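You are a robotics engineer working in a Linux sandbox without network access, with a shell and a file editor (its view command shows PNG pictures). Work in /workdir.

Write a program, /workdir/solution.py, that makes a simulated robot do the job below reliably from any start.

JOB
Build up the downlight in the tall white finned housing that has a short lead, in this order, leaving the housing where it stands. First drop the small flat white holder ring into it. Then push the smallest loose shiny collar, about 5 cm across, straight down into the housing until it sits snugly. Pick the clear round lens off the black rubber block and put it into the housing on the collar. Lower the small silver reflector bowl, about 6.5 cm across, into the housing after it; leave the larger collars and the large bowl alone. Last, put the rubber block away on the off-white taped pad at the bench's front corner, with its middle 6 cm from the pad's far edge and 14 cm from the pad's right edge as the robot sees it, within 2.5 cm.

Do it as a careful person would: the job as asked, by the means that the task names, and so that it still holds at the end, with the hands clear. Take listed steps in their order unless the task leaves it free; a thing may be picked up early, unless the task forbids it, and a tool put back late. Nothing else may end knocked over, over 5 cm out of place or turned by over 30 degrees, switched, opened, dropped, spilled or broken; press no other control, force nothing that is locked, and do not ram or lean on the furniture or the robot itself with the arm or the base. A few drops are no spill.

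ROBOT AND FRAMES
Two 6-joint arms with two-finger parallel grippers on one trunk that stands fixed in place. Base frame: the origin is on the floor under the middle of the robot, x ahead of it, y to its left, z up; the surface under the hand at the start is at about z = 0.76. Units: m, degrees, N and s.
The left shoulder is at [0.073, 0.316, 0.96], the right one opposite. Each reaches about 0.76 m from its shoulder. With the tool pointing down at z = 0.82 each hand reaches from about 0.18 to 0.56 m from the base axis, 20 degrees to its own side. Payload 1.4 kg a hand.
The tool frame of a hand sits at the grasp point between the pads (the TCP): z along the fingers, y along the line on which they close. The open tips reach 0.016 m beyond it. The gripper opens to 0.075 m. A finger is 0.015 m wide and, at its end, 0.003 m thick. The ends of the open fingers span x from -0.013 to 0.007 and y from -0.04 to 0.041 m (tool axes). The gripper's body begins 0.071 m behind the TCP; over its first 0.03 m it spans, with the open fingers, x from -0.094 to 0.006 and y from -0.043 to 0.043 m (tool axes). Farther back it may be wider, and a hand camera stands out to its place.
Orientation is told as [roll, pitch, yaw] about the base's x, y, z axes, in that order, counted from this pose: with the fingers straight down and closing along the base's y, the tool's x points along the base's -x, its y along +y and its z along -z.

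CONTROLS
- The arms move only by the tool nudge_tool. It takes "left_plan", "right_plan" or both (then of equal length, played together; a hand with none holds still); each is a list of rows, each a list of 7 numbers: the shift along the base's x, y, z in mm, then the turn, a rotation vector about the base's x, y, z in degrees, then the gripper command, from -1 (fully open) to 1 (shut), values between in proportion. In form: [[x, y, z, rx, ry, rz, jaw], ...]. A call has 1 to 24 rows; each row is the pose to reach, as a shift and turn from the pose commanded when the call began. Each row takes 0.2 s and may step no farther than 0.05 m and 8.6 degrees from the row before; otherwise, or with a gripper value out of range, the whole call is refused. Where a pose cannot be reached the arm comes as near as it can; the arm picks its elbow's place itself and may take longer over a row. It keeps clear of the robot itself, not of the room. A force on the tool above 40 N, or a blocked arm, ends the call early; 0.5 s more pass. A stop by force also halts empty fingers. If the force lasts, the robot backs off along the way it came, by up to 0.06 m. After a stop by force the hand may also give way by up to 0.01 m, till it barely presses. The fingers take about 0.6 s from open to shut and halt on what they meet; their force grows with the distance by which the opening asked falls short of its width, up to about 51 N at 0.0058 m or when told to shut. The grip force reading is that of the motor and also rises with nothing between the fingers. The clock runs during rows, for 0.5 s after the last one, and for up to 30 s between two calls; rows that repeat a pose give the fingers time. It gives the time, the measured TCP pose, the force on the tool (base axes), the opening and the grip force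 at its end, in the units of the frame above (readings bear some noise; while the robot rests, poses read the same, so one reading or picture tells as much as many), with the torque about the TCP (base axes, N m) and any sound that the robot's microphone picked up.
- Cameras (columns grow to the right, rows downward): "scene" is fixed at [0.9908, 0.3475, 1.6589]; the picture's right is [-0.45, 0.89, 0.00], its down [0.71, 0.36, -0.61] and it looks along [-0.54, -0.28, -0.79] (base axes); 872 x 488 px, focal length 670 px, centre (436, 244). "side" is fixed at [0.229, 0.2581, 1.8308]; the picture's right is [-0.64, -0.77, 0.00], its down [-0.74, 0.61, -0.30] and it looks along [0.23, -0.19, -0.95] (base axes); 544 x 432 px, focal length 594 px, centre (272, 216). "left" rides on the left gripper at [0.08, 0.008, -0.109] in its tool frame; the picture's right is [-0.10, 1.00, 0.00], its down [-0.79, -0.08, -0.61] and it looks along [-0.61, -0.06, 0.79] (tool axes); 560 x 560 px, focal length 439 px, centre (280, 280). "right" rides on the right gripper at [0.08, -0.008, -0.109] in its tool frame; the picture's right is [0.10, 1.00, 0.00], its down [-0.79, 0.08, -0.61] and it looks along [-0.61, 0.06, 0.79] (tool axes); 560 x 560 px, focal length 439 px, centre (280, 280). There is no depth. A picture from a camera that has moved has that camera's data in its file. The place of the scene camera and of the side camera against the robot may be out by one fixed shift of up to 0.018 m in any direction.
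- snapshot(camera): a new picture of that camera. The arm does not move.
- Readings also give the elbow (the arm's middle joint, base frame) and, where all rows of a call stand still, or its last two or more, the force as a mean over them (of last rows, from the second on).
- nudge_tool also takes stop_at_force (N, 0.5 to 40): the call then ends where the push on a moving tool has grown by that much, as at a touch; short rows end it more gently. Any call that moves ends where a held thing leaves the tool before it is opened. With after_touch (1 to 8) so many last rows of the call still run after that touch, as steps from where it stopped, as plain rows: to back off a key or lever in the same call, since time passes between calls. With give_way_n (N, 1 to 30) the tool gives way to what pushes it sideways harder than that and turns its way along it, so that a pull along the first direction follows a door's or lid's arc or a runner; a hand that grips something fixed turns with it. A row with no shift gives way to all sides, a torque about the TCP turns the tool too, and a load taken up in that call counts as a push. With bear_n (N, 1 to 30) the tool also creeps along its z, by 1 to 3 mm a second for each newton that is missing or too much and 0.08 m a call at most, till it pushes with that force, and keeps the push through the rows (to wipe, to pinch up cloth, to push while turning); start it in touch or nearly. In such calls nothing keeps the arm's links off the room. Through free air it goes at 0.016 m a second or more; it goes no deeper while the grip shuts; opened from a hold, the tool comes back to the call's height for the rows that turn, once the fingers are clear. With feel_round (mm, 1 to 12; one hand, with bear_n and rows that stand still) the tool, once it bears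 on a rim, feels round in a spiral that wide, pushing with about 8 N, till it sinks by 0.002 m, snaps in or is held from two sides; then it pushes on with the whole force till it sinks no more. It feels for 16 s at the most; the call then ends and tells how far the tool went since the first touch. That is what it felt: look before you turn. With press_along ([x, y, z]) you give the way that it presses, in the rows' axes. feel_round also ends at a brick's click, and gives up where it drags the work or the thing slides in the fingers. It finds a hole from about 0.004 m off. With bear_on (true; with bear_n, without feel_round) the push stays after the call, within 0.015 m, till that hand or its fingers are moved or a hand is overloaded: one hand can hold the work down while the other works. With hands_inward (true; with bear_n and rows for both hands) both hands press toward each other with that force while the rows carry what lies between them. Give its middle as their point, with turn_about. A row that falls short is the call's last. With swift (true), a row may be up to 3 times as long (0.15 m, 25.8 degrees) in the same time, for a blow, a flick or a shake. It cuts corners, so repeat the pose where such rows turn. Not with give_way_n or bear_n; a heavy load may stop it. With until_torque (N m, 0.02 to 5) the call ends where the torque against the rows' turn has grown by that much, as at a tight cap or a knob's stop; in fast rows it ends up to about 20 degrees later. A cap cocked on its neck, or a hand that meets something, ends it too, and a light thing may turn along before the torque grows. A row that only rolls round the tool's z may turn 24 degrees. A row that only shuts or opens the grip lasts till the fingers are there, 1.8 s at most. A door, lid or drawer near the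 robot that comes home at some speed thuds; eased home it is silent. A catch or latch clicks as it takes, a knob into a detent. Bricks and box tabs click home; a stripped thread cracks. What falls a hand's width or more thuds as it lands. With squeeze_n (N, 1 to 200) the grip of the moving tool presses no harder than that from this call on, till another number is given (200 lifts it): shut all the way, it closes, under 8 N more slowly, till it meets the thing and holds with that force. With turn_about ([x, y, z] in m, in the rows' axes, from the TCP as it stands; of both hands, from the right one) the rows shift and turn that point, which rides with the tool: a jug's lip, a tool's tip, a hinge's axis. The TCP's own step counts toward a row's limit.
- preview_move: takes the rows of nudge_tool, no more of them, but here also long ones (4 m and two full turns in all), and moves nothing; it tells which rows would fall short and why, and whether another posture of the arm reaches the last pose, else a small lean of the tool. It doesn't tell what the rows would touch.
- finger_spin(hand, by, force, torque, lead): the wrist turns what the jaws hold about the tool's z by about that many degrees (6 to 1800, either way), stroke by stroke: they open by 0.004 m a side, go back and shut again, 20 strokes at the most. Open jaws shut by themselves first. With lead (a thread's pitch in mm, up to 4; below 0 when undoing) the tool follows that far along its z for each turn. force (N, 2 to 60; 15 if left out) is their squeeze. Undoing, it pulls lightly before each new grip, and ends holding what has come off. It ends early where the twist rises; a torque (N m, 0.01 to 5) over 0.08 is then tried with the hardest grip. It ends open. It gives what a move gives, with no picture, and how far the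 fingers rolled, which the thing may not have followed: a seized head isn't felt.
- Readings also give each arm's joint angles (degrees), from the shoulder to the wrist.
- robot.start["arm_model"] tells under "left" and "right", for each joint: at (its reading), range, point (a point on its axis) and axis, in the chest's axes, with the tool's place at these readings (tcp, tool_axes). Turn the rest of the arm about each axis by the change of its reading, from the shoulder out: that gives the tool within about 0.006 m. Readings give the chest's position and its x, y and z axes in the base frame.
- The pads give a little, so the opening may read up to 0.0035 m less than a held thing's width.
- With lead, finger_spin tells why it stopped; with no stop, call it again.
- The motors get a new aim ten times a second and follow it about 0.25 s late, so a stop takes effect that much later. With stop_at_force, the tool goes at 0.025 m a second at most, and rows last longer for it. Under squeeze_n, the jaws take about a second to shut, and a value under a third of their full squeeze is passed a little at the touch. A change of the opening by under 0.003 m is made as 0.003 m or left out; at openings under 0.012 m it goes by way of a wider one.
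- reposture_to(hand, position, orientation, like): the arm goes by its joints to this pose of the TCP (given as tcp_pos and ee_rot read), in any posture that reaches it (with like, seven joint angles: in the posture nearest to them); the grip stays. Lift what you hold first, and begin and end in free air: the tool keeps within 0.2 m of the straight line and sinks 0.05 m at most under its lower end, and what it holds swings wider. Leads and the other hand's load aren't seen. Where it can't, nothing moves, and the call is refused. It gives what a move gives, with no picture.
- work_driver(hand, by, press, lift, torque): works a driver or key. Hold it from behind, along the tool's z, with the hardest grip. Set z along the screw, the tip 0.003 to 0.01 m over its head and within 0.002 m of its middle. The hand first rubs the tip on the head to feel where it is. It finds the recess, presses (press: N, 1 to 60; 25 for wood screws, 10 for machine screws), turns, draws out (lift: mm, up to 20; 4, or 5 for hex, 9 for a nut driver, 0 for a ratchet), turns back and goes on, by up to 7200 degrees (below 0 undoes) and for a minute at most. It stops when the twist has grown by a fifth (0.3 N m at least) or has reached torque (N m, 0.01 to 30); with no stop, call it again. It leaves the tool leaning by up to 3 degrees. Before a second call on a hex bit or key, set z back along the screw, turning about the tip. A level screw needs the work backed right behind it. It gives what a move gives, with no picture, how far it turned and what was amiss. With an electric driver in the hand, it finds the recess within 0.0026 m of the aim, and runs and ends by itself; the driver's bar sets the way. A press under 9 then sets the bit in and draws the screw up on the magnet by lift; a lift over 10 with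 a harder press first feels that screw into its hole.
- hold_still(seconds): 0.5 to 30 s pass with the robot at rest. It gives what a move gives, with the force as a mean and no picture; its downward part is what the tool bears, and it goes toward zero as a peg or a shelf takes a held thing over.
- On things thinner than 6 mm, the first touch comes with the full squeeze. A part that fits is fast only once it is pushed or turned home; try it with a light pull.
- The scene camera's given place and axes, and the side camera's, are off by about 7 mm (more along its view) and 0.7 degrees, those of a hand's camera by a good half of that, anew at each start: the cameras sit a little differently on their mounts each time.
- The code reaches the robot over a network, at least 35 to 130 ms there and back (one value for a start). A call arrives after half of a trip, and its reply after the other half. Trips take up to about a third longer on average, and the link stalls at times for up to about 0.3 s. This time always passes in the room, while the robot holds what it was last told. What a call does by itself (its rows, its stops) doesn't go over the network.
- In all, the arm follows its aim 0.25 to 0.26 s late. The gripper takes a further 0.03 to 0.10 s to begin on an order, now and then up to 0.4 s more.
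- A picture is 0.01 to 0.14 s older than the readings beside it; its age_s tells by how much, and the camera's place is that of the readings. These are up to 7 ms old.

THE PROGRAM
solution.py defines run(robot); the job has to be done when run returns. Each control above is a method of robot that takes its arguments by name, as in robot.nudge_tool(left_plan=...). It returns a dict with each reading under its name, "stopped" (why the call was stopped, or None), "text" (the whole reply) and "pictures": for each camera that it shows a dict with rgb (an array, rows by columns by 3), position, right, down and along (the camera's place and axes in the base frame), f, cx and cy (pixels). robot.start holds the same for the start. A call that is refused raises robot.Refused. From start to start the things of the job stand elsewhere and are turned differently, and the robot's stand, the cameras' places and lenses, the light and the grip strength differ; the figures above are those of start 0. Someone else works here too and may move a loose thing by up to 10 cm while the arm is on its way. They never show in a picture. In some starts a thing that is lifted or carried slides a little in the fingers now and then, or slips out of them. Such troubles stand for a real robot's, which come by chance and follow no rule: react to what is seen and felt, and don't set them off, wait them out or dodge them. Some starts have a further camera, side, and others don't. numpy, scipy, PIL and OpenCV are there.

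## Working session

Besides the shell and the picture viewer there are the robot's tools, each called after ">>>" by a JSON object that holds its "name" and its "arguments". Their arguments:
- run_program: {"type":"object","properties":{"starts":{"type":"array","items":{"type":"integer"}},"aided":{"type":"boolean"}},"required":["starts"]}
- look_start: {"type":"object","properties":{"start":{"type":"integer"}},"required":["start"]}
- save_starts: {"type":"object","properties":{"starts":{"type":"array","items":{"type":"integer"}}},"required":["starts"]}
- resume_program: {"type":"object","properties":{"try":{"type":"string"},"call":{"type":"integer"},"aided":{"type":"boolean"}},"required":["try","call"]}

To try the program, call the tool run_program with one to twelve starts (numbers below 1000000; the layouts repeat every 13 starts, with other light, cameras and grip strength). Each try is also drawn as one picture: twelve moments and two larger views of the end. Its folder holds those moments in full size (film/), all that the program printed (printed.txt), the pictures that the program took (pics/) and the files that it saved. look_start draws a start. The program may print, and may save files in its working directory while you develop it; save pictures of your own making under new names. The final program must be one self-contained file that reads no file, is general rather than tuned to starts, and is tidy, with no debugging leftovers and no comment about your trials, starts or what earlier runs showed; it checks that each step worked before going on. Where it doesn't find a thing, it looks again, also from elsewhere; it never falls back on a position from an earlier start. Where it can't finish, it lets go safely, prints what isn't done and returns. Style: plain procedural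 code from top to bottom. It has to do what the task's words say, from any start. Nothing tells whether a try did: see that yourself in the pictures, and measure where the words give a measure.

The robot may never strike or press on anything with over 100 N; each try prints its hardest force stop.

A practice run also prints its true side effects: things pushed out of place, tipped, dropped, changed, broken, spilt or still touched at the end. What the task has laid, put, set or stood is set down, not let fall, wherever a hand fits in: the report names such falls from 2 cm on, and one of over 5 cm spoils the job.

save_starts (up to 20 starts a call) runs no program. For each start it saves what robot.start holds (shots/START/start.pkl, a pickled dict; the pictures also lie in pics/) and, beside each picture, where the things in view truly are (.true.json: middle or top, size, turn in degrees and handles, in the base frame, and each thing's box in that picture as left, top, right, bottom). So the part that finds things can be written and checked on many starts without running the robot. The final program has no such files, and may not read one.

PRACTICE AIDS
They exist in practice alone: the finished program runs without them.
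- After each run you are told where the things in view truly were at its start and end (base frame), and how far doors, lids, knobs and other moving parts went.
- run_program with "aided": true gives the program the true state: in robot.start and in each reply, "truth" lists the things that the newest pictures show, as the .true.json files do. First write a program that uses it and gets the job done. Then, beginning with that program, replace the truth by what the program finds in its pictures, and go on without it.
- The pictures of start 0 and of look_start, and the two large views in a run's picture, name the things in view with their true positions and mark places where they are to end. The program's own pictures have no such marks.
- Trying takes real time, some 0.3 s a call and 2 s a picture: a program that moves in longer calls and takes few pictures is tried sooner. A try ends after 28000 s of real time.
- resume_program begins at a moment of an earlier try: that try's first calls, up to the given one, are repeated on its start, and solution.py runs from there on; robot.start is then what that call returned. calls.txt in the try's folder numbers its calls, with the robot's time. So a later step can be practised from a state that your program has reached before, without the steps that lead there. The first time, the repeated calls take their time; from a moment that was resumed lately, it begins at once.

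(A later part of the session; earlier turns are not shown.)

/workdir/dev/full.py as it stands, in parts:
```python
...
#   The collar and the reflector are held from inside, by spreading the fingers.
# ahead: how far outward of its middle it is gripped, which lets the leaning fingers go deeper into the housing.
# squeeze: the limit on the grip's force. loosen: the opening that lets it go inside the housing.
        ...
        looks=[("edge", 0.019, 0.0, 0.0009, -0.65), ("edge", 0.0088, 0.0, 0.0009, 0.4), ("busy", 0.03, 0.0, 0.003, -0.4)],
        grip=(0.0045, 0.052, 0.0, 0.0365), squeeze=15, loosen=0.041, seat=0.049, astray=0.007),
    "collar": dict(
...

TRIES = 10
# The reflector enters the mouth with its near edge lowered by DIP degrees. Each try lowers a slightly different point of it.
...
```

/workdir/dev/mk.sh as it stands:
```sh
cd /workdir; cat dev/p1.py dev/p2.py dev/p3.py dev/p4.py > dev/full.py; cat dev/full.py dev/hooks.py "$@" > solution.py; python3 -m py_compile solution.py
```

```bash
cd /workdir && cat dev/p3.py
```

```text
# ---------------------------------------------------------------- pictures

def as_view(picture):
    grey = cv2.GaussianBlur(np.asarray(picture["rgb"], np.float32).mean(2), (0, 0), 0.8)
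    return dict(grey=grey, slopes=np.gradient(grey)[::-1], free=np.ones(grey.shape, np.uint8), f=picture["f"],
                centre=np.array([picture["cx"], picture["cy"]]) - 0.5, position=np.array(picture["position"], float),
                axes=np.array([picture["right"], picture["down"], picture["along"]], float))


def project(view, points):
    local = (points - view["position"]) @ view["axes"].T
    return view["centre"] + view["f"] * local[..., :2] / np.maximum(local[..., 2:], 1e-3)


def sample(image, pixels):
    return map_coordinates(image, [pixels[..., 1], pixels[..., 0]], order=1, mode="constant")


def cover(view, points, margin=5):
    """Marks the part of the picture that the hull of the points takes up as hidden."""
    hull = cv2.convexHull(np.clip(project(view, points), -3000, 3000).astype(np.int32))
    cv2.fillConvexPoly(view["free"], hull, 0)
    cv2.polylines(view["free"], [hull], True, 0, 2 * margin)


def hide(view, name, top):
    """Returns the view without what the thing takes up in it."""
    view, thing = dict(view, free=view["free"].copy()), THINGS[name]
    cover(view, np.vstack([top + (thing["radius"] + 0.0015) * ring_of(16) - drop * UP for drop in (0, thing["height"])]), 2)
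    return view


def hand_view(arm):
    """A picture from the hand, with the camera's pose corrected and the gripper masked."""
    view = as_view(arm["robot"].snapshot(camera=arm["side"])["pictures"][arm["side"]])
    position, rotation = view["position"] + view["axes"].T @ arm["camera"][0], view["axes"].T @ arm["camera"][1]
    tool = arm["lean"] @ rotation @ TOOL_DOWN
    view["position"] = position + arm["lean"] @ (view["position"] - position) + tool @ arm["mount"]
    view["axes"] = view["axes"] @ arm["lean"].T
    view.update(tcp=position, tool=tool, gap=float(reading(arm, "finger_gap")))
    for side in (-1, 1):
        for k in range(len(FINGER) - 1):
            cover(view, position + finger_corners(FINGER[k:k + 2], view["gap"], side) @ tool.T)
    cover(view, position + box([-0.094, 0.007], [-0.07, 0.07], [-0.052, -0.1]) @ tool.T)
    return view


def normals(view, points, tangents, outward):
    pixels = project(view, points)
    along = project(view, points + 1e-4 * tangents) - pixels
    across = np.stack([along[:, 1], -along[:, 0]], 1) / (np.linalg.norm(along, axis=1)[:, None] + 1e-12)
    side = np.sum(across * (project(view, points + 1e-4 * outward) - pixels), 1)
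    return pixels, across * np.sign(side)[:, None]


def nearest_edges(view, pixels, across, polarity, reach):
    """Looks along each normal for the nearest edge that runs the right way. Returns the edges and their strength."""
    offsets = np.arange(-reach - 0.25, reach + 0.3, 0.25)
    places = pixels[:, None] + offsets[:, None] * across[:, None]
    x, y = (sample(slope, places) for slope in view["slopes"])
    slope, skew = x * across[:, :1] + y * across[:, 1:], np.abs(x * across[:, 1:] - y * across[:, :1])
    slope = np.where(polarity[:, None] == 0, np.abs(slope), slope * polarity[:, None])
    before, peak, after = slope[:, :-2], slope[:, 1:-1], slope[:, 2:]
    strength = peak * (peak >= before) * (peak > after) * (skew[:, 1:-1] < 0.4 * peak)
    best = np.arange(len(pixels)), np.argmax(np.sqrt(np.clip(strength, 0, 12)) * np.exp(-(offsets[1:-1] / reach) ** 2), 1)
    fine = 0.5 * (before - after)[best] / np.minimum((before - 2 * peak + after)[best], -1e-6)
    return pixels + (offsets[1:-1][best[1]] + 0.25 * np.clip(fine, -1, 1))[:, None] * across, strength[best]


def fit_edges(view, outline, guess, spread, reaches, slack=1.0):
    """Fits outline(values) -> (points, tangents, outward, polarity, visible) to the picture's edges.

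    The rows of spread are the likely errors of the guess.
    Returns the values and the share of the visible outline that lies on an edge.
    """
    values, used = np.array(guess, float), np.zeros(len(spread))
    for reach in reaches:
        points, tangents, outward, polarity, visible = outline(values)
        pixels, across = normals(view, points, tangents, outward)
        seen = visible & (sample(view["free"], pixels) > 0)
        edges, strength = nearest_edges(view, pixels, across, polarity, reach)
        weight, scale = seen * np.clip(strength / 4 - 0.25, 0, 1), max(0.35, reach / 5)
        slopes = np.array([np.sum((project(view, outline(values + 0.01 * step)[0]) - pixels) * across, 1)
                           for step in spread]).T / 0.01
        miss, change = np.sum((pixels - edges) * across, 1), np.zeros(len(spread))
        for _ in range(5):
            robust = weight / (1 + ((miss + slopes @ change) / scale) ** 2) / (3 * scale) ** 2
            change = np.linalg.solve(slopes.T @ (slopes * robust[:, None]) + np.eye(len(spread)),
                                     -slopes.T @ (robust * miss) - used)
        values, used = values + change @ spread, used + change
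    good = seen & (strength > 2) & (np.abs(miss + slopes @ change) < slack)
    return values, good.sum() / max(seen.sum(), 0.4 * visible.sum(), 1)


def best_fit(view, outline, starts, shifts, spread):
    """Tries each start of an outline at every shift, and fits the few that match the picture's edges best."""
    x, y = view["slopes"]
    steep = np.hypot(x, y) + 1e-3
    strong, disc = np.clip(steep / 3 - 0.33, 0, 1) * view["free"], cv2.getStructuringElement(cv2.MORPH_ELLIPSE, (5, 5))
    facing = np.array([cv2.dilate(strong * np.clip(((x * a + y * b) / steep - 0.87) / 0.1, 0, 1), disc)
                       for a, b, _ in ring_of(16).tolist()])
    matches = []
    for start in starts:
        points, tangents, outward, polarity, visible = outline(start)
        keep = np.flatnonzero(visible)[::2]
        across = normals(view, points, tangents, outward)[1][keep] * np.where(polarity[keep] < 0, -1, 1)[:, None]
        way = np.round(np.arctan2(across[:, 1], across[:, 0]) * 8 / np.pi).astype(int) % 16
        pixels = np.clip(np.round(project(view, points[keep] + shifts[:, None])), 0, np.array(x.shape[::-1]) - 1).astype(int)
        scores = np.maximum(*(facing[k, pixels[..., 1], pixels[..., 0]]
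                              for k in (way, (way + 8 * (polarity[keep] == 0)) % 16))).mean(1)
        matches += [(scores[k], np.r_[start[:3] + shifts[k], start[3:]]) for k in np.argsort(-scores)[:3]]
    starts = [start for _, start in sorted(matches, key=lambda match: -match[0])[:8]] + starts[:1]
    return max((fit_edges(view, outline, start, spread, (5, 4, 3, 2, 2)) for start in starts), key=lambda fit: fit[1])


def calibrate_mount(arm, view):
    """Finds where the hand's camera sits from the outline of the open fingers."""
    rows = []
    for side in (-1, 1):
        corners = np.array([(-0.019, 0, -0.004), (0.001, 0, 0.016), (0.007, 0, 0.016), (0.007, 0.0025, 0.016),
                            (0.007, 0.0066, -0.004)])
        corners = (corners + [0, view["gap"] / 2, 0]) * [1, side, 1]
        outward = [(0, -side, 0), (0, -side, 0), (0, 0, 1), (0, side, 0)]
        for a, b, out, count in zip(corners, corners[1:], outward, (14, 4, 4, 14)):
            rows += [(a + (b - a) * (k + 0.5) / count, (b - a) / np.linalg.norm(b - a), out) for k in range(count)]
    points, tangents, outward = (np.array(column) @ view["tool"].T for column in zip(*rows))
    ones = np.ones(len(points))

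    def outline(shift):
        return view["tcp"] + points + shift, tangents, outward, ones, ones > 0

    view = dict(view, free=np.ones_like(view["free"]))
    side = np.arange(-12, 13) * 0.001
    shift, quality = best_fit(view, outline, [np.zeros(3)], box(side, side, side[::3]) @ view["axes"], 0.01 * np.eye(3))
    if quality > 0.6:
        arm["mount"] = arm["mount"] - view["tool"].T @ shift
    return quality > 0.6


def round_outline(view, thing, circles):
    """The circles of a round thing as a function of (place, tilt about x and y, unused yaw)."""
    spokes = ring_of(72)
    local = np.vstack([radius * spokes + height * UP for radius, height, _ in circles])
    outward = np.vstack([spokes] * len(circles))
    tangents = np.cross(UP, outward)
    polarity = np.repeat([circle[2] for circle in circles], len(spokes))

    def outline(values):
        rotation = turn([values[3], values[4], 0])
        points = values[:3] + local @ rotation.T
        rays, visible = (view["position"] - points) @ rotation, np.ones(len(local), bool)
        for height, radius in thing.get("solid", []):
            passing = local + rays * ((height - local[:, 2]) / rays[:, 2])[:, None]
            visible &= (height <= local[:, 2]) | (np.hypot(*passing.T[:2]) > radius + 0.001)
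        return points, tangents @ rotation.T, outward @ rotation.T, polarity, visible

    return outline


def block_outline(view):
    """The silhouette of the block as a function of (place, tilt about x and y, yaw)."""
    rows = []
    for along, first, second in (np.roll(np.eye(3), k, 0) for k in range(3)):
        for a, b in ((first, second), (first, -second), (-first, second), (-first, -second)):
            rows += [((a + b + share * along) * (BLOCK - 0.001) / 2 - BLOCK * UP / 2, along, a, b)
                     for share in np.linspace(-0.85, 0.85, int(along @ BLOCK / 0.0025))]
    columns = [np.array(column) for column in zip(*rows)]

    def outline(values):
        rotation = turn([values[3], values[4], 0]) @ turn([0, 0, values[5]])
        local, tangents, a, b = (column @ rotation.T for column in columns)
        rays = view["position"] - values[:3] - local
        return values[:3] + local, tangents, a + b, np.ones(len(a)), np.sum(rays * a, 1) * np.sum(rays * b, 1) < 0

    return outline


def outlines_of(view, name):
    if name == "block":
        return [block_outline(view)]
    thing = THINGS[name]
    return [round_outline(view, thing, thing[face]) for face in ("circles", "underside") if face in thing]


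def best_of(fits):
    """The best fit of a thing: its place, its tilt, its yaw and how much of its outline fits."""
    values, quality = max(fits, key=lambda fit: fit[1])
    return dict(top=values[:3], tilt=np.r_[values[3:5], 0], yaw=values[5], quality=quality)


def measure_standing(view, name, guess, span, depth=0.016, tilt=3.0):
    """Fits a thing that stands about level, within span of a guess across the line of sight and depth in height."""
    distance = np.linalg.norm(guess - view["position"])
    sight, pitch = (guess - view["position"]) / distance, 3.5 * distance / view["f"]
    steep = min(sight[2], -0.3)
    side, along = (np.arange(-round(extent / step), round(extent / step) + 1) * step
                   for extent, step in ((span, pitch), (-depth / steep, 0.008)))
    level = view["axes"][:2] - np.outer(view["axes"][:2, 2] / steep, sight)
    shifts = box(side, side, along) @ np.vstack([level, sight])
    starts = [np.r_[guess, 0, 0, yaw] for yaw in (range(-90, 90, 6) if name == "block" else [0])]
    spread = np.diag([0.02, 0.02, max(depth, 0.0003), tilt, tilt, 10])
    return best_of(best_fit(view, outline, starts, shifts, spread) for outline in outlines_of(view, name))


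def posts_yaw(view, collar):
    """The yaw at which the fingers close along the line of the collar's posts. None if their tops and sides don't show."""
    spokes, drops, scores = ring_of(12), np.outer(np.arange(0.0015, 0.009, 0.001), UP), []
    nudges = box([-1, 0, 1], [-1, 0, 1], [0])[:, None, :2]
    for yaw in range(0, 360, 2):
        top = collar + turn([0, 0, yaw]) @ [0, POSTS_APART / 2, 0]
        flank = np.cross(UP, top - view["position"]) / level_distance(top, view["position"])
        outward = np.vstack([spokes, [flank] * len(drops), [-flank] * len(drops)])
        points = top + POST_RADIUS * outward - np.vstack([0 * spokes, drops, drops])
        pixels, across = normals(view, points, np.vstack([np.cross(UP, spokes), drops, drops]), outward)
        x, y = (sample(slope, pixels + nudges) for slope in view["slopes"])
        facing = (x * across[:, 0] + y * across[:, 1]) / np.maximum(np.hypot(x, y), 3)
        # The tops are lighter than what lies round them.
        facing[:, :len(spokes)] = np.minimum(facing[:, :len(spokes)], 0)
        scores.append((facing ** 4).mean(1).max())
    both = np.reshape(scores, (2, -1)).mean(0)
    return 2.0 * both.argmax() if both.max() > 0.5 else None


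def measure_inside(view, housing, name):
    """Fits a part on its seat, as seen through the housing's mouth. Returns how far off the middle it lies, or None."""
    upright, mouth = turn(housing["tilt"]), np.zeros_like(view["free"])
    cv2.fillConvexPoly(mouth, project(view, housing["top"] + MOUTH * ring_of(36) @ upright.T).astype(np.int32), 1)
    view, seat = dict(view, free=view["free"] & mouth), housing["top"] - THINGS[name]["seat"] * upright @ UP
    if name == "reflector":
        # Its outline is much like the lens's, but its light side covers the dark gap round the collar.
        part = measure_standing(view, name, seat, 0.005, depth=0.001, tilt=2.0)
        bands = (project(view, housing["top"] - 0.02 * UP + radius * ring_of(72)) for radius in (0.027, 0.0335))
        inner, outer = (np.median(sample(view["grey"], band)[sample(view["free"], band) > 0]) for band in bands)
        there = inner > outer
    else:
        part = measure_standing(view, name, seat, 0.016 if name == "ring" else 0.012, depth=0.004)
        there = part["quality"] > (0.7 if name == "lens" else 0.45)
    if there and name == "collar":
        # The bare ring has edges that pass for the collar's.
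        ring = housing["top"] - THINGS["ring"]["seat"] * upright @ UP
        there = measure_standing(view, "ring", ring, 0.016, depth=0.004)["quality"] < 0.66
    return upright.T @ (part["top"] - seat) * FLAT if there else None


def measure_held(view, name, guess, axis, enough):
    """Fits a thing in the fingers. Unless enough of it fits as before, it has shifted with the pads or slid down them."""
    closing, outlines = view["tool"][:, 1], outlines_of(view, name)
    before = np.r_[guess, turn_onto(UP, axis)[:2], np.degrees(np.arctan2(-closing[0], closing[1]))]
    still = np.diag([1e-4, 1e-4, 1e-4, 0.2, 0.2, 3])
    found = best_of((before, fit_edges(view, outline, before, still, (2, 2), 1.5)[1]) for outline in outlines)
    if found["quality"] > enough:
        return found
    # Too little of the flat parts shows to tell their distance from the camera, so they keep their place outward.
    ways, spread = np.array([closing, UP, np.cross(closing, UP)]), np.diag([0.002, 0.002, 0.002, 1.5, 1.5, 3.0])
    spread[:3, :3] = ways * [[0.002], [0.002], [0.00015 if name in ("ring", "lens") else 0.002]]
    shifts = box(np.arange(-3, 4), np.arange(-6, 4), [0]) @ ways * 0.001
    return best_of(best_fit(view, outline, [before], shifts, spread) for outline in outlines)


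def top_view(view, image, low, size, height, cell):
    """The picture as seen from straight above, for things at the given height."""
    x, y = np.mgrid[:size[0], :size[1]] * cell
    pixels = project(view, np.stack([x + low[0], y + low[1], np.full(x.shape, height)], -1)).astype(np.float32)
    return cv2.remap(image, pixels[..., 0], pixels[..., 1], cv2.INTER_LINEAR)


def search(view, name, top, low, high, cell=0.0015):
    """Places between two corners where the picture looks like the thing, as (score, place), the best first."""
    size, layers, total = tuple(int(n) for n in (np.subtract(high, low) / cell)), {}, 0
    fineness = cell * view["f"] / (view["position"][2] - top)
    grey = cv2.GaussianBlur(view["grey"], (0, 0), max(0.1, 0.3 * fineness))
    for cue, radius, height, width, weight in THINGS[name]["looks"]:
        if height not in layers:
            light = cv2.GaussianBlur(np.log(top_view(view, grey, low, size, top + height, cell) + 15), (0, 0), 0.6)
            free = cv2.erode(top_view(view, view["free"], low, size, top + height, cell), np.ones((5, 5)))
            dark = np.minimum((cv2.morphologyEx(light, cv2.MORPH_CLOSE, np.ones((47, 47))) - light) / 0.4, 1)
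            layers[height] = dark, np.array(np.gradient(light)), free.astype(np.float32)
        dark, slopes, free = layers[height]
        half = int((radius + 3 * width) / cell) + 2
        spokes = np.mgrid[-half:half + 1, -half:half + 1].astype(np.float32)
        length = np.maximum(np.hypot(*spokes), 1e-3)
        band = np.exp(-0.5 * ((length * cell - radius) / width) ** 2)
        band /= band.sum()
        steep = np.hypot(*slopes)
        pairs = dict(edge=zip(slopes / np.maximum(steep, 0.05), band * spokes / length),
                     busy=[(np.minimum(steep / 0.08, 1), band)], dark=[(dark, band)])[cue]
        share = cv2.filter2D(free, -1, band, borderType=cv2.BORDER_CONSTANT)
        value = sum(cv2.filter2D(image * free, -1, kernel, borderType=cv2.BORDER_CONSTANT) for image, kernel in pairs)
        total = total + np.where(share > 0.35, weight * value / np.maximum(share, 0.7 if cue == "edge" else 0.1), -9)
    peaks = np.argwhere((total == maximum_filter(total, 25)) & (total > 0.45))
    return sorted(((float(total[tuple(peak)]), np.r_[low + peak * cell, top]) for peak in peaks), key=lambda p: -p[0])


def pad_goal(view):
    """Where the block belongs as this picture has it, from the pad's far and right edges; None if they don't show."""
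    low, size, cell = np.array([0.05, -0.65]), (190, 250), 0.004
    free = top_view(view, view["free"], low, size, PAD_TOP, cell).astype(np.float32)
    light = np.log(top_view(view, view["grey"], low, size, PAD_TOP, cell) + 15)
    light = np.clip(light - np.median(light[free > 0]), -0.1, 0.5) * free
    grid, matches = np.moveaxis(np.mgrid[-60:61, -60:61] * cell, 0, -1), []
    for yaw in range(-30, 31, 5):
        beyond = (np.abs(grid @ turn([0, 0, yaw])[:2, :2]) - PAD / 2).max(-1)
        inner, outer = (beyond < 0) & (beyond > -0.04), (beyond > 0) & (beyond < 0.03)
        score = cv2.filter2D(light, -1, (inner / inner.sum() - outer / outer.sum()).astype(np.float32))
        matches.append((score.max(), *(low + cell * np.array(np.unravel_index(score.argmax(), size))), yaw))
    score, *guess = max(matches)
    shares = np.linspace(-0.9, 0.9, 50)[:, None]
    outward = np.repeat([[1.0, 0, 0], [0, -1.0, 0], [0, 1.0, 0]], len(shares), 0)
    tangents = np.cross(UP, outward)
    unit = outward + np.vstack([shares] * 3) * tangents

    def outline(values):
        rotation = turn([0, 0, values[2]])
        points = np.r_[values[:2], PAD_TOP] + unit * np.r_[PAD[0], values[3], 0] / 2 @ rotation.T
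        return points, tangents @ rotation.T, outward @ rotation.T, -np.ones(len(unit)), np.ones(len(unit), bool)

    values, quality = fit_edges(view, outline, np.r_[guess, PAD[1]], np.diag([0.02, 0.02, 5, 0.015]), (8, 6, 4, 3, 2), 1.5)
    if score < 0.12 or quality < 0.45:
        return None
    return np.r_[values[:2], PAD_TOP] + turn([0, 0, values[2]]) @ ([PAD[0] / 2, -values[3] / 2, 0] + FROM_PAD_EDGES)
```

```bash
cd /workdir && head -c 29000 dev/p4.py
```

```text
# ---------------------------------------------------------------- finding things

def fixed_views(site):
    """New pictures from the fixed cameras, shifted to agree with what the hand has measured."""
    views = {}
    for camera, shift in site["shifts"].items():
        views[camera] = as_view(site["robot"].snapshot(camera=camera)["pictures"][camera])
        views[camera]["position"] += shift
    return views


def levels(name):
    """The heights at which the top of a loose thing can be."""
    top = BENCH + THINGS[name]["height"]
    return [top + BLOCK[2], top] if name == "lens" else [top]


def sightings(view, name, low, high):
    """Places between two corners where a loose thing seems to stand, as (score, place), the best first."""
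    hits = [hit for top in levels(name) for hit in search(view, name, top, low, high)]
    if name == "block":
        # Much else is as dark as the block, so its outline has to decide.
        depth, tilt = (0.016, 1.5) if "tcp" in view else (0.0, 0.01)
        fits = [measure_standing(view, name, place, 0.015, depth, tilt) for _, place in hits[:8]]
        hits = [(fit["quality"], fit["top"]) for fit in fits if fit["quality"] > 0.55]
    return sorted(hits, key=lambda hit: -hit[0])


def survey(site, views):
    """Lists where each thing still on the bench may be, the likeliest place first, and notes the clear cases."""
    places, taken = {}, []
    for name in site["loose"]:
        hits = [hit for view in views for hit in sightings(view, name, *WORK_AREA)]
        places[name] = []
        for score, place in sorted(hits, key=lambda hit: -hit[0]):
            near = min(level_distance(place, site[side]["shoulder"]) for side in site["hands"][name]) < REACH
            if near and all(level_distance(place, other) > 0.035 for other in places[name] + taken):
                if score > 0.8 and not places[name]:
                    taken.append(place)
                    if name not in site["places"] or level_distance(place, site["places"][name]) > 0.025:
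                        site["places"][name] = place
                places[name].append(place)
    return places


def confirm(arm, view, name, guess, span, enough, level=True):
    """Measures a standing thing from the hand. As it stands level, its seeming tilt tells how the hand leans."""
    found = measure_standing(view, name, guess, span, tilt=4.0 if level else 1.5)
    if name == "collar":
        found["yaw"] = posts_yaw(view, found["top"])
    correction = turn(-found["tilt"])
    found["top"] = view["tcp"] + correction @ (found["top"] - view["tcp"])
    # A larger thing of the same shape fits too, but seems to float above the bench.
    floating = min(abs(found["top"][2] - top) for top in levels(name)) / np.linalg.norm(found["top"] - view["position"])
    if found["quality"] < enough or floating > 0.17:
        return None
    if level:
        arm["lean"] = correction @ arm["lean"]
    return found


def bench_view(arm):
    """The hand's picture without what it holds."""
    view = hand_view(arm)
    if not arm["calibrated"] and view["gap"] > 0.05 and not arm["load"]:
        arm["calibrated"] = calibrate_mount(arm, view)
        view = hand_view(arm) if arm["calibrated"] else view
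    return hide(view, arm["load"]["name"], load_top(arm)) if arm["load"] else view


def locate(arm, site, name):
    """Finds a thing on the bench, moving the hand to one outlook after another till it shows. None if it doesn't."""
    for outlook in OUTLOOKS:
        if outlook:
            with suppress(arm["robot"].Refused):
                look_at(arm, arm["shoulder"] * FLAT + turn([0, 0, outlook[0] * arm["inward"]]) @ [outlook[1], 0, BENCH + 0.1])
        views = list(fixed_views(site).values()) + ([bench_view(arm)] if outlook else [])
        for place in survey(site, views)[name][:2]:
            if level_distance(place, arm["shoulder"]) > REACH:
                continue
            away = (place - site["places"].get("housing", place)) * FLAT
            with suppress(arm["robot"].Refused):
                look_at(arm, place + away if np.linalg.norm(away) < BESIDE else place)
            view = bench_view(arm)
            hits = sightings(view, name, np.maximum(place[:2] - 0.17, WORK_AREA[0]), place[:2] + 0.17)
            for guess, span in [(near, 0.006) for _, near in hits[:2]] + [(place, 0.035)]:
                found = confirm(arm, view, name, guess, span, 0.75 if name == "block" else 0.62, level=name == "housing")
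                if found:
                    site["places"][name] = found["top"]
                    return found
    return None


def register(site, housing):
    """Shifts the fixed cameras so that they see the housing where the hand has measured it."""
    for camera, view in fixed_views(site).items():
        hits = search(view, "housing", levels("housing")[0], housing[:2] - 0.11, housing[:2] + 0.11)
        if hits and level_distance(hits[0][1], housing) < 0.05:
            site["shifts"][camera] = site["shifts"][camera] + (housing - hits[0][1]) * FLAT


# ---------------------------------------------------------------- picking up and setting down

def grip_attitude(arm, site, name, top, yaw, tilt, swings, gap, lean=(0, 0, 0)):
    """The attitude nearest to the wished one that the arm reaches and that keeps the hand and its sight off other things."""
    tip, options = top - THINGS[name]["grip"][0] * UP, []
    others = [other for other in site["loose"] if other != name and other in site["places"]]
    for swing in swings:
        for change in (0, -6, 6, -12, 12, 18):
            rotation = turn(lean) @ attitude(yaw + swing, tilt + change)
            camera = rotation @ TIP_TO_CAMERA
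            points = np.vstack([tip + hand_points(gap, rotation), np.linspace(top, top + camera + 0.011 * UP, 20)])
            room = min([room_beside(points, other, site["places"][other]) for other in others] + [camera[2] - 0.03])
            options.append((abs(swing) / 30 + abs(change) / 4 + max(0, 0.012 - room) * 800, rotation))
    for _, rotation in sorted(options, key=lambda option: option[0]):
        if inverse(arm, top + 0.036 * UP, rotation)[1] and inverse(arm, tip, rotation)[1]:
            return rotation
    raise RuntimeError(f"the {name} is out of reach")


def holds(arm, name):
    return abs(reading(arm, "finger_gap") - THINGS[name]["grip"][3]) < 0.0027


def load_top(arm):
    tip, rotation = tip_pose(arm)
    return tip + rotation @ arm["load"]["offset"]


def see_load(arm, view, enough=0.4):
    """Measures how the held thing sits in the fingers: its top and its axis, both in the hand's frame."""
    load, (tip, rotation) = arm["load"], tip_pose(arm)
    if not holds(arm, load["name"]):
        raise RuntimeError(f"the {load['name']} is no longer in the fingers")
    found = measure_held(view, load["name"], load_top(arm), rotation @ load["axis"], enough)
    if found["quality"] < 0.3:
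        raise RuntimeError(f"the {load['name']} sits badly in the fingers")
    if load["name"] == "ring":
        # Taken off the bench, it sits at the very ends of the fingers. If it seems higher, it is farther along the sight.
        sight = found["top"] - view["position"]
        found["top"] = found["top"] + sight * min(0.0, tip[2] + 0.004 - found["top"][2]) / sight[2]
    load.update(offset=rotation.T @ (found["top"] - tip), axis=rotation.T @ turn(found["tilt"]) @ UP)


def see_below(arm, name, top, allowed):
    """Measures a thing that is expected right under the hand."""
    found = confirm(arm, bench_view(arm), name, top, 0.025, 0.56 if name == "block" else 0.62)
    if not found or level_distance(found["top"], top) > allowed or not arm["calibrated"]:
        raise RuntimeError(f"the {name} is not to be seen under the hand")
    return found


def hover_over(arm, site, name, top, rotation):
    """Brings the fingertips over a thing and measures it. Beside the housing, the hand also looks before it passes the rim."""
    if level_distance(top, site["places"]["housing"]) > BESIDE:
        travel(arm, top + 0.036 * UP, rotation)
    else:
        travel(arm, top + 0.08 * slant(rotation), rotation)
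        top = see_below(arm, name, top, 0.025)["top"]
        move(arm, top + 0.036 * slant(rotation), rotation)
    return see_below(arm, name, top, 0.025)


def lies_flat(site, top):
    """Whether a thing's top is about as low as the bench."""
    return top[2] < site["places"]["housing"][2] - THINGS["housing"]["height"] + 0.015


def draw_clear(arm, site, name, top):
    """Drags a flat part away from the housing with the shut fingertips, which lean in under the rim."""
    distance = level_distance(top, site["places"]["housing"])
    away, yaw = (top - site["places"]["housing"]) * FLAT / distance, bearing(arm, top)
    rotation = grip_attitude(arm, site, name, top, yaw, least_tilt(arm, top), SWINGS, 0.0, 20 * np.cross(UP, away))
    set_gap(arm, 0.0)
    top = hover_over(arm, site, name, top, rotation)["top"]
    move(arm, top + 0.011 * slant(rotation), rotation)
    top = see_below(arm, name, top, 0.012)["top"]
    settle(arm, top + 0.004 * UP, 0.0015)
    touch_down(arm, top[2] - 0.012)
    # What lies beyond the housing is also drawn nearer, to stay within reach.
    outward = turn([0, 0, yaw])[:, 0]
    way = away - 0.8 * max(away @ outward, 0) * outward
    move(arm, tip_pose(arm)[0] + clipped(way * (BESIDE + 0.04 - distance) / (way @ away), 0.075) - 0.003 * UP, rotation)
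    rise(arm)
    set_gap(arm, FULL_GAP)


def take(arm, site, name, found, tilt):
    """Picks a thing up, looking at it anew at each stage of the way down, and checks that it came along."""
    depth, entry, grip, held = THINGS[name]["grip"]
    top, yaw, swings = found["top"], bearing(arm, found["top"]), SWINGS
    tilt = max(tilt, least_tilt(arm, top))
    on_block = name == "lens" and not lies_flat(site, top)
    set_gap(arm, max(entry, 0.052))
    if on_block:
        found = measure_standing(hide(bench_view(arm), "lens", top), "block", top - 0.003 * UP, 0.016, 0.004, 1.0)
    if name == "collar":
        found = hover_over(arm, site, name, top, grip_attitude(arm, site, name, top, yaw, tilt, swings, entry))
        top = found["top"]
        if found["yaw"] is None:
            raise RuntimeError("the collar's posts are not to be seen")
    if on_block or name in ("collar", "block"):
        yaw, swings = yaw + (found["yaw"] - yaw + 90) % 180 - 90, (0,) if name == "collar" else (0, 12, -12)
    rotation = grip_attitude(arm, site, name, top, yaw, tilt, swings, entry)
    ahead = THINGS[name].get("ahead", 0.0) * np.cross(rotation[:, 1], UP)
    top = hover_over(arm, site, name, top, rotation)["top"]
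    if entry < 0.052:
        set_gap(arm, entry)
    for height in (0.011, -depth):
        if height < 0:
            top = see_below(arm, name, top, 0.012)["top"]
        tip = top + ahead + height * slant(rotation)
        move(arm, tip, rotation)
        settle(arm, tip, 0.002, tries=3)
    set_gap(arm, grip, squeeze_n=THINGS[name]["squeeze"])
    for _ in range(3):
        # The reflector is held from inside. The fingers taper, so their opening tells if they are deep enough to hold it firmly.
        shallow = reading(arm, "finger_gap") - held
        if name == "reflector" and 0.0015 < abs(shallow) < 0.007:
            tip = tip * FLAT + (tip_pose(arm)[0][2] - shallow) * UP
            set_gap(arm, entry)
            trim(arm, tip - tip_pose(arm)[0])
            set_gap(arm, grip)
    if not holds(arm, name):
        set_gap(arm, entry)
        raise RuntimeError(f"the fingers missed the {name}")
    tip, facing = tip_pose(arm)
    arm["load"] = dict(name=name, offset=facing.T @ (top - tip), axis=facing.T @ UP, origin=top, rotation=facing, tilt=tilt)
    # It comes out from under the housing's rim as it rises.
    away = (top - site["places"]["housing"]) * FLAT
    overlap = max(0.0, THINGS["housing"]["radius"] + THINGS[name]["radius"] + 0.012 - np.linalg.norm(away))
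    move(arm, tip + 0.02 * UP + clipped(away, overlap), rotation)
    see_load(arm, hand_view(arm), enough=1.0)


def release(arm, gap):
    """Lets the load go. Fingers that jam against a wall close again and, if they still hold it, open a little higher."""
    held = reading(arm, "finger_gap")
    for _ in range(4):
        set_gap(arm, gap)
        if reading(arm, "finger_gap") < min(gap - 0.0008, held + 0.006):
            set_gap(arm, held - 0.004)
        if abs(reading(arm, "finger_gap") - held) > 0.002:
            arm["load"] = None
            return
        trim(arm, 0.003 * UP)
    raise RuntimeError(f"the fingers would not let go of the {arm['load']['name']}")


def set_down(arm, top, rotation):
    load = arm["load"]
    travel(arm, top + 0.04 * UP - rotation @ load["offset"], rotation)
    see_load(arm, hand_view(arm))
    tip = top - rotation @ load["offset"]
    move(arm, tip + 0.015 * UP, rotation)
    settle(arm, tip + 0.015 * UP, 0.002, tries=2)
    touch_down(arm, tip[2] - 0.03)
    release(arm, THINGS[load["name"]]["grip"][1])
    rise(arm)


def let_go(arm):
    """Frees the hand after a mishap: what it still holds goes back to where it was taken from."""
    load = arm["load"]
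    for _ in range(8):
        # Fingers that have lost their load take a while to shut.
        gap = reading(arm, "finger_gap")
        arm["reply"] = arm["robot"].hold_still(seconds=1.0)
        if abs(reading(arm, "finger_gap") - gap) < 0.0006:
            break
    try:
        if load and abs(reading(arm, "finger_gap") - THINGS[load["name"]]["grip"][2]) > 0.0015:
            tip = load["origin"] - load["rotation"] @ load["offset"]
            if level_distance(tip, tip_pose(arm)[0]) > 0.012 or tip_pose(arm)[0][2] > tip[2] + 0.05:
                travel(arm, tip + 0.04 * UP, load["rotation"])
            touch_down(arm, tip[2] + 0.002)
            release(arm, THINGS[load["name"]]["grip"][1])
    except (RuntimeError, arm["robot"].Refused) as trouble:
        print("while setting it back:", trouble)
    arm["load"] = None
    for _ in range(3):
        with suppress(RuntimeError, arm["robot"].Refused):
            rise(arm)
            set_gap(arm, FULL_GAP)
            return


# ---------------------------------------------------------------- the housing

def depth_that_fits(gap, rotation, aside, room):
    """How far under the rim the fingertips can go, aside of its middle, while the widening fingers keep some room."""
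    points = hand_points(gap, rotation) + aside * FLAT
    radii = np.hypot(*points.T[:2])
    return points[(radii > MOUTH - room) & (radii < THINGS["housing"]["radius"] + 0.008), 2].min()


def waist(arm):
    """Where the held part is widest: the middle of its lowest circle."""
    load = arm["load"]
    return load_top(arm) + min(height for _, height, _ in THINGS[load["name"]]["circles"]) * tip_pose(arm)[1] @ load["axis"]


def see_rim(arm, site, view, span):
    """Measures the housing's rim anew. Returns whether it showed."""
    found = confirm(arm, view, "housing", site["places"]["housing"], span, 0.5)
    if found:
        site["places"]["housing"] = found["top"]
    return bool(found)


def skim(arm, rim, tip, rotation):
    """Carries a flat part low, and lifts it only beside the housing: after a longer fall it could roll away."""
    start, facing = tip_pose(arm)
    low, swing, stop = max(start[2], rim[2] - 0.024), turn_between(facing, rotation), None
    for share in np.linspace(0, 1, 50):
        place, turned = (start + share * (tip - start)) * FLAT + low * UP, turn(share * swing) @ facing
        if room_beside(place + hand_points(reading(arm, "finger_gap"), turned), "housing", rim) < 0.02:
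            break
        stop = place, turned
    if stop and level_distance(stop[0], start) > 0.02:
        travel(arm, *stop, height=low)
    travel(arm, tip + 0.004 * UP, rotation, height=tip[2] + 0.004)


def line_up(arm, site, aside, within, dip=0):
    """Brings the held part just over the housing's mouth: centred but for aside, and level but for a dip away from aside."""
    load, rotation = arm["load"], None
    height, dipped = THINGS[load["name"]]["height"], turn(dip * np.cross(aside, UP) / (np.linalg.norm(aside) + 1e-9))
    hover = height + THINGS[load["name"]]["radius"] * np.radians(dip) + 0.006
    for _ in range(12):
        if rotation is None:
            rim = site["places"]["housing"]
            rotation = usual = dipped @ attitude(bearing(arm, rim), least_tilt(arm, rim, load["tilt"] + dip) - dip)
            over = rim + (hover + 0.01) * UP - rotation @ load["offset"]
            if height < 0.01:
                skim(arm, rim, over, rotation)
            else:
                travel(arm, over, rotation)
        view = hand_view(arm)
        see_load(arm, view)
        if not see_rim(arm, site, hide(view, load["name"], load_top(arm)), 0.02):
            if not locate(arm, site, "housing"):
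                raise RuntimeError("the housing is not to be seen")
            rotation = None
            continue
        (tip, facing), rim = tip_pose(arm), site["places"]["housing"]
        righting = turn_onto(facing @ load["axis"], dipped @ UP)
        miss = (rim + aside - waist(arm)) * FLAT + (rim[2] + hover - load_top(arm)[2]) * UP
        righted, askew = turn(righting) @ facing, np.linalg.norm(righting) / (2 if height < 0.01 else 1)
        if askew > 4 and np.linalg.norm(turn_between(usual, righted)) < 25 and inverse(arm, tip + 0.01 * UP, righted)[1]:
            rotation = righted
            move(arm, rim + (hover + 0.004) * UP - rotation @ load["offset"], rotation)
        elif askew > 8:
            raise RuntimeError(f"the {load['name']} hangs askew")
        elif np.linalg.norm(miss) > 0.012:
            move(arm, tip + miss, rotation)
        elif not -0.005 < miss[2] < 0.003:
            trim(arm, miss)
        elif np.hypot(*miss[:2]) > within:
            trim(arm, miss * FLAT)
        else:
            return
    raise RuntimeError(f"the {load['name']} would not line up with the housing")


def sink_loose(arm, site, aside, within):
    """Takes a part with play down to its seat, or as far as the fingers fit, and centres it there by the camera."""
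    load, (tip, rotation) = arm["load"], tip_pose(arm)
    thing, offset = THINGS[load["name"]], rotation @ load["offset"]
    clear = thing.get("clear", 0.0)
    depth = min(thing["seat"] + offset[2] - clear,
                depth_that_fits(max(thing["loosen"], thing["grip"][3]), rotation, aside - offset, 0.002))
    move(arm, tip * FLAT + (site["places"]["housing"][2] - depth + max(0.003, clear)) * UP, rotation)
    # Joints that still strain toward their aims would shift as the fingers open.
    relax(arm)
    for attempt in range(12):
        if not see_rim(arm, site, hand_view(arm), 0.008):
            return False
        rim = site["places"]["housing"]
        miss, above = (rim + aside - waist(arm)) * FLAT, tip_pose(arm)[0][2] - rim[2] + depth
        if abs(above - 0.001) > 0.003 + 0.0004 * attempt:
            trim(arm, miss - above * UP)
            relax(arm)
        elif np.linalg.norm(miss) > within * (1 + attempt / 6):
            trim(arm, miss)
        else:
            return True
    return False


def sink_close(arm, site, aside):
    """Takes a part that barely fits down to its seat. Returns whether it got there.

    Its low edge dips into the mouth and is drawn back against the wall, which centres it. Then it is levelled.
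    """
    load, rim = arm["load"], site["places"]["housing"]
    for _ in range(3):
        if waist(arm)[2] > rim[2] + 0.0075:
            trim(arm, rim + 0.0065 * UP + aside - waist(arm))
    trim(arm, (rim - 0.004 * aside / np.linalg.norm(aside) - waist(arm)) * FLAT)
    for _ in range(2):
        if waist(arm)[2] > rim[2] - 0.007:
            trim(arm, (rim[2] - 0.011 - waist(arm)[2]) * UP)
    if waist(arm)[2] > rim[2] - 0.007:
        return False
    facing = tip_pose(arm)[1]
    level = turn(turn_onto(facing @ load["axis"], UP)) @ facing
    seat = rim - THINGS[load["name"]]["seat"] * UP - level @ load["offset"]
    move(arm, seat + 0.014 * UP, level)
    trim(arm, seat + 0.002 * UP - tip_pose(arm)[0])
    touch_down(arm, seat[2] - 0.006)
    return tip_pose(arm)[0][2] < seat[2] + 0.0045


def put_in(arm, site, name):
    """Takes the held part down into the housing, lets it go there and draws the fingers out."""
    for swerve in SWERVES:
        if name == "reflector":
            aside = 0.0025 * turn([0, 0, bearing(arm, site["places"]["housing"]) + swerve])[:, 0]
            line_up(arm, site, aside, 0.0015, DIP)
            sunk = sink_close(arm, site, aside)
        else:
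            # The collar's skirt has to pass over the ring, wherever that lies, and has little play round it.
            farthest, within = (0.006, 0.0005) if name == "collar" else (0.002, 0.001)
            line_up(arm, site, np.zeros(3), 0.0025)
            sunk = sink_loose(arm, site, clipped(site["aside"], farthest), within)
        if not holds(arm, name):
            raise RuntimeError(f"the {name} is no longer in the fingers")
        if sunk:
            if name == "lens":
                # It has to land softly to stay on the collar's narrow top.
                (tip, rotation), rim = tip_pose(arm), site["places"]["housing"]
                touch_down(arm, rim[2] + 0.002 - depth_that_fits(THINGS[name]["loosen"], rotation, tip - rim, 0.0))
            release(arm, THINGS[name]["loosen"])
            if name == "ring":
                set_gap(arm, 0.0)
                if reading(arm, "finger_gap") > 0.01:
                    set_gap(arm, THINGS[name]["loosen"])
            rise(arm, site["places"]["housing"][2] + 0.015)
            return
    raise RuntimeError(f"the {name} would not go into the housing")


def reach_in(arm, site, aside, depth, gap=0.0):
    """Brings the fingertips just over a place in the housing, and returns that place."""
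    rim = site["places"]["housing"]
    rotation = attitude(bearing(arm, rim), least_tilt(arm, rim))
    set_gap(arm, gap)
    travel(arm, rim + 0.012 * UP, rotation)
    for height, span in ((0.008, 0.02), (0.003, 0.008)):
        if not see_rim(arm, site, hand_view(arm), span):
            raise RuntimeError("the housing is not to be seen")
        place = site["places"]["housing"] + aside - depth * UP
        if height > 0.005:
            move(arm, place + height * UP, rotation)
        settle(arm, place + height * UP, 0.0015, tries=3)
    return place


def press_collar(arm, site, aside):
    """Pushes the collar straight down with the shut fingertips, as long as they stay on its top."""
    top = reach_in(arm, site, aside, THINGS["collar"]["seat"])
    for force in PUSHES:
        push_down(arm, force)
        if level_distance(tip_pose(arm)[0], top) > 0.009:
            break
    relax(arm)
    rise(arm, site["places"]["housing"][2] + 0.015)


def centre_ring(arm, site, aside):
    """Draws the ring to the middle by its hole. This deep, the fingers nearly fill the mouth and can't go far aside."""
    rim, depth = site["places"]["housing"], THINGS["ring"]["seat"]
    middle = turn([0, 0, bearing(arm, rim)])[:, 0] * depth * np.radians(least_tilt(arm, rim) - UPRIGHT)
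    start = middle + clipped(aside - middle, 0.007)
    touch_down(arm, reach_in(arm, site, start, depth)[2] - 0.008)
    tip, rotation = tip_pose(arm)
    end = middle - clipped(0.3 * aside + middle, 0.007)
    move(arm, tip + end - start + 0.0005 * UP, rotation)
    rise(arm, site["places"]["housing"][2] + 0.015)


def centre_collar(arm, site, aside, sideways):
    """Straddles the collar's cone and shoves it sideways to the middle, with the ring under it."""
    top = reach_in(arm, site, aside, THINGS["collar"]["seat"], THINGS["collar"]["loosen"])
    settle(arm, top - 0.005 * UP, 0.0015, tries=3)
    goal = aside - (aside @ sideways + CONE_PLAY * np.sign(aside @ sideways)) * sideways
    for _ in range(3):
        see_rim(arm, site, hand_view(arm), 0.008)
        miss = (site["places"]["housing"] + goal - tip_pose(arm)[0]) * FLAT
        if np.linalg.norm(miss) < 0.001:
            break
        trim(arm, miss)
    rise(arm, site["places"]["housing"][2] + 0.015)


def look_inside(arm, site, name):
    """Looks down into the housing. Returns how far off the middle the part lies there, or None if it doesn't."""
    for _ in range(2):
        look_at(arm, site["places"]["housing"], into=True)
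        view = hand_view(arm)
        housing = measure_standing(view, "housing", site["places"]["housing"], 0.035)
        if housing["quality"] > 0.5:
            return measure_inside(view, housing, name)
        if not locate(arm, site, "housing"):
            break
    raise RuntimeError("the housing is not to be seen")


def fetch(arm, site, name):
    """Finds a part and picks it up, after drawing it clear if it lies right beside the housing. Returns whether it was found."""
    found = locate(arm, site, name)
    for _ in range(2):
        if found and lies_flat(site, found["top"]) and level_distance(found["top"], site["places"]["housing"]) < BESIDE:
            draw_clear(arm, site, name, found["top"])
            found = locate(arm, site, name)
    if found:
        take(arm, site, name, found, least_tilt(arm, site["places"]["housing"]))
        site["places"].pop(name)
    return bool(found)


def build_in(arm, site, name):
    """Gets one part onto its seat, looking into the housing after each step for what is still to do."""
    pressed, drags = False, 0
    for attempt in range(TRIES):
        try:
            aside = look_inside(arm, site, name) if attempt else None
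            sideways = turn([0, 0, bearing(arm, site["places"]["housing"])])[:, 1]
            if aside is None:
                if not fetch(arm, site, name):
                    return False
                put_in(arm, site, name)
            elif name == "ring" and drags < 2 and np.linalg.norm(aside) > THINGS[name]["astray"]:
                drags += 1
                centre_ring(arm, site, aside)
            elif name == "collar" and drags < 2 and not pressed and abs(aside @ sideways) > THINGS[name]["astray"]:
                # Its posts stand to either side, and one of them would be in the reflector's way.
                drags += 1
                centre_collar(arm, site, aside, sideways)
            elif name == "collar" and not pressed:
                press_collar(arm, site, aside)
                pressed = True
            else:
                site["aside"] = aside
                site["loose"].remove(name)
                return True
        except (RuntimeError, arm["robot"].Refused) as trouble:
            print(f"{name}: {trouble}")
            let_go(arm)
    return False


# ---------------------------------------------------------------- the block

def block_and_goal(views):
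    """The block's place and its goal on the pad, as the mean over the pictures that show both. None for what doesn't show."""
    goals, pairs = [], []
    for view in views:
        goal = pad_goal(view)
        if goal is None:
            continue
        goals.append(goal)
        # Nothing else on the pad is dark, so less of the block has to show there.
        hits = [place for score, place in sightings(view, "block", *WORK_AREA)
                if score > 0.75 or level_distance(place, goal) < 0.04]
        if hits:
            pairs.append((hits[0], goal))
    if pairs:
        return np.mean(pairs, 0)
    return None, np.mean(goals, 0) if goals else None


def look_at_pad(site):
    """Looks with the fixed cameras. If the pad doesn't show, the right arm makes way and the left hand looks too."""
    left, right = site["left"], site["right"]
    block, goal = block_and_goal(fixed_views(site).values())
    if goal is not None:
        return block, goal
    rest(right, joint_angles(right)[0])
    travel(left, left["shoulder"] * FLAT + turn([0, 0, -55]) @ [0.38, 0, BENCH + 0.25], attitude(-55, 20))
    view = bench_view(left)
    rest(left, -30)
    return block_and_goal([view, *fixed_views(site).values()])


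def put_block_away(site):
    """Carries the block to the pad, measures where it has come to lie and moves it again till that is right."""
    left, right = site["left"], site["right"]
    site["loose"].append("block")
    rest(left, -30)
    for _ in range(TRIES):
        block, goal = look_at_pad(site)
        if goal is None:
            return False
        if block is not None and level_distance(block, goal) < 0.015:
            return True
        arm, shoulder = (left, -30) if least_tilt(left, goal) < 42 else (right, 40)
        try:
            if arm is right and joint_angles(arm)[0] < 20:
                rest(arm, joint_angles(arm)[0])
                rest(arm, shoulder)
            found = locate(arm, site, "block")
            if not found or block is None and level_distance(found["top"], goal) < 0.015:
                rest(arm, shoulder)
                return bool(found)
            tilt = 
```

```bash
cd /workdir && tail -c +29001 dev/p4.py; cp dev/final_v14.py solution.py
```

```text
max(least_tilt(arm, goal), least_tilt(arm, found["top"]))
            take(arm, site, "block", found, tilt)
            origin = arm["load"]["origin"]
            if block is None or level_distance(origin, block) > 0.03:
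                block = origin * FLAT + levels("block")[0] * UP
            set_down(arm, goal + origin - block + BLOCK[2] * UP, attitude(bearing(arm, goal), tilt))
        except (RuntimeError, arm["robot"].Refused) as trouble:
            print(f"block: {trouble}")
            let_go(arm)
        rest(arm, shoulder)
    return False


# ---------------------------------------------------------------- the job

def run(robot):
    left, right = new_arm(robot, "left"), new_arm(robot, "right")
    left["inward"], right["inward"] = -1, 1
    site = dict(robot=robot, left=left, right=right, places={}, aside=np.zeros(3),
                loose=["housing", "ring", "reflector", "lens", "collar"],
                hands={name: ["left", "right"] if name == "block" else ["left"] for name in THINGS},
                shifts={camera: np.zeros(3) for camera in ("scene", "side") if camera in robot.start["pictures"]})
    to_do = PARTS + ["block"]
    try:
        if tip_pose(right)[0][1] > -0.25:
            rest(right, joint_angles(right)[0])
        housing = locate(left, site, "housing")
        if housing:
            register(site, housing["top"])
            while to_do and (put_block_away(site) if to_do[0] == "block" else build_in(left, site, to_do[0])):
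                to_do.pop(0)
    except (RuntimeError, ValueError, robot.Refused) as trouble:
        print("stopped:", trouble)
    if to_do:
        for arm in (left, right):
            if arm["load"] or arm is left:
                let_go(arm)
        print("not done:", ", ".join(to_do))
    else:
        print("done")
```

```bash
cd /workdir && python3 - <<'E'
import re
p=open('dev/p1.py').read()
p=p.replace('grip=(0.0045, 0.052, 0.0, 0.0365), squeeze=15,','grip=(0.0045, 0.052, 0.0, 0.0365), ahead=0.002, squeeze=15,')
p=p.replace('TRIES = 10','TRIES = 15')
p=p.replace("# ahead: how far outward of its middle it is gripped, which lets the leaning fingers go deeper into the housing.",
 "# ahead: how far outward of its middle it is gripped, which gives the leaning fingers more hold and more room in the housing.")
open('dev/p1.py','w').write(p)
p=open('dev/p4.py').read()
p=p.replace('abs(swing) / 30 + abs(change) / 4','(swing / 40) ** 2 + abs(change) / 4')
open('dev/p4.py','w').write(p)
E
sh dev/mk.sh; cp dev/full.py solution.py; diff dev/final_v14.py dev/full.py; cat dev/t64.py; python3 dev/t64.py dev/final_v14.py dev/full.py
```

```text
41c41
< # ahead: how far outward of its middle it is gripped, which lets the leaning fingers go deeper into the housing.
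---
> # ahead: how far outward of its middle it is gripped, which gives the leaning fingers more hold and more room in the housing.
52c52
<         grip=(0.0045, 0.052, 0.0, 0.0365), squeeze=15, loosen=0.041, seat=0.049, astray=0.007),
---
>         grip=(0.0045, 0.052, 0.0, 0.0365), ahead=0.002, squeeze=15, loosen=0.041, seat=0.049, astray=0.007),
89c89
< TRIES = 10
---
> TRIES = 15
830c830
<             options.append((abs(swing) / 30 + abs(change) / 4 + max(0, 0.012 - room) * 800, rotation))
---
>             options.append(((swing / 40) ** 2 + abs(change) / 4 + max(0, 0.012 - room) * 800, rotation))
# chosen attitude per layout and part, for several versions
import pickle,sys,json,glob
import numpy as np
np.set_printoptions(precision=1,suppress=True)
NM=dict(housing='downlight housing',ring='holder ring',collar='reflector collar',lens='lens',reflector='reflector',block='rubber block')
def load(f):
    g={}; exec(open(f).read(),g); return g
def layout(s):
    T={}
    for j in glob.glob(f'shots/{s}/**/*.true.json',recursive=True):
        d=json.load(open(j)); d=d['things'] if isinstance(d,dict) and 'things' in d else d
        for x in d: T.setdefault(x['name'],x)
    return T
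if __name__=='__main__':
  V=[load(f) for f in sys.argv[1:]]
  for s in range(13):
    class R: pass
    r=R(); r.start=pickle.load(open(f'shots/{s}/start.pkl','rb')); T=layout(s); row=[]
    for k in (13,26):
        for n,x in layout(s+k).items(): T.setdefault(n,x)
    for g in V:
        arm=g['new_arm'](r,'left'); TH=g['THINGS']
        places={n:np.r_[T[NM[n]]['centre'][:2],0.76+TH[n]['height']+(0.024 if n=='lens' else 0)] for n in NM}
        site=dict(places=places,loose=['housing','ring','reflector','lens','collar'])
        o=''
        for n in ('ring','collar','reflector'):
            if n=='reflector': site['loose']=['housing','reflector']
            if n=='collar': site['loose'].remove('ring')
            top=places[n]; yaw=g['bearing'](arm,top); tilt=max(g['least_tilt'](arm,places['housing']),g['least_tilt'](arm,top))
            sw=(0,20,-20,40,-40,65,-65,90,-90)
            a=(arm,site,n,top,yaw,tilt,sw)+((TH[n]['grip'][1],) if 'SWINGS' in g else ())
            rot=g['grip_attitude'](*a)
            y=np.degrees(np.arctan2(-rot[0,1],rot[1,1])); t=np.degrees(np.arccos(rot[2,2]))
            pts=top-TH[n]['grip'][0]*g['UP']+g['hand_points'](TH[n]['grip'][1],rot)
            body=pts[-(54+40):-40,2].min()-0.76
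            o+=' %s sw%4.0f t%2.0f(%2.0f) b%3.0f'%(n[:3],y-yaw,t,tilt,body*1e3)
        row.append(o)
    print('%2d'%s,' |'.join(row))
 0  rin sw -20 t27(33) b 71 col sw  -0 t33(33) b 88 ref sw  -0 t33(33) b 81 | rin sw -20 t27(33) b 71 col sw  -0 t33(33) b 88 ref sw  -0 t33(33) b 81
 1  rin sw   0 t23(23) b 74 col sw   0 t23(23) b 96 ref sw   0 t23(23) b 89 | rin sw   0 t23(23) b 74 col sw   0 t23(23) b 96 ref sw   0 t23(23) b 89
 2  rin sw -20 t23(23) b 74 col sw   0 t23(23) b 96 ref sw   0 t23(23) b 89 | rin sw -20 t23(23) b 74 col sw   0 t23(23) b 96 ref sw   0 t23(23) b 89
 3  rin sw   0 t23(23) b 74 col sw   0 t23(23) b 96 ref sw   0 t23(23) b 89 | rin sw   0 t23(23) b 74 col sw   0 t23(23) b 96 ref sw   0 t23(23) b 89
 4  rin sw   0 t29(29) b 70 col sw   0 t29(29) b 92 ref sw   0 t29(29) b 85 | rin sw   0 t29(29) b 70 col sw   0 t29(29) b 92 ref sw   0 t29(29) b 85
 5  rin sw   0 t25(25) b 73 col sw  -0 t25(25) b 95 ref sw   0 t25(25) b 88 | rin sw   0 t25(25) b 73 col sw  -0 t25(25) b 95 ref sw   0 t25(25) b 88
 6  rin sw -20 t27(33) b 71 col sw   0 t33(33) b 88 ref sw   0 t33(33) b 81 | rin sw -20 t27(33) b 71 col sw   0 t33(33) b 88 ref sw   0 t33(33) b 81
 7  rin sw -20 t33(33) b 66 col sw   0 t33(33) b 88 ref sw   0 t33(33) b 81 | rin sw -20 t33(33) b 66 col sw   0 t33(33) b 88 ref sw   0 t33(33) b 81
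 8  rin sw   0 t25(25) b 73 col sw   0 t25(25) b 95 ref sw   0 t25(25) b 88 | rin sw   0 t25(25) b 73 col sw   0 t25(25) b 95 ref sw   0 t25(25) b 88
 9  rin sw   0 t25(25) b 73 col sw  -0 t25(25) b 95 ref sw   0 t25(25) b 88 | rin sw   0 t25(25) b 73 col sw  -0 t25(25) b 95 ref sw   0 t25(25) b 88
10  rin sw   0 t23(23) b 74 col sw   0 t23(23) b 96 ref sw   0 t23(23) b 89 | rin sw   0 t23(23) b 74 col sw   0 t23(23) b 96 ref sw   0 t23(23) b 89
11  rin sw   0 t23(23) b 74 col sw   0 t23(23) b 96 ref sw   0 t23(23) b 89 | rin sw   0 t23(23) b 74 col sw   0 t23(23) b 96 ref sw   0 t23(23) b 89
12  rin sw -20 t23(23) b 74 col sw   0 t23(23) b 96 ref sw   0 t23(23) b 89 | rin sw -20 t23(23) b 74 col sw   0 t23(23) b 96 ref sw   0 t23(23) b 89
```

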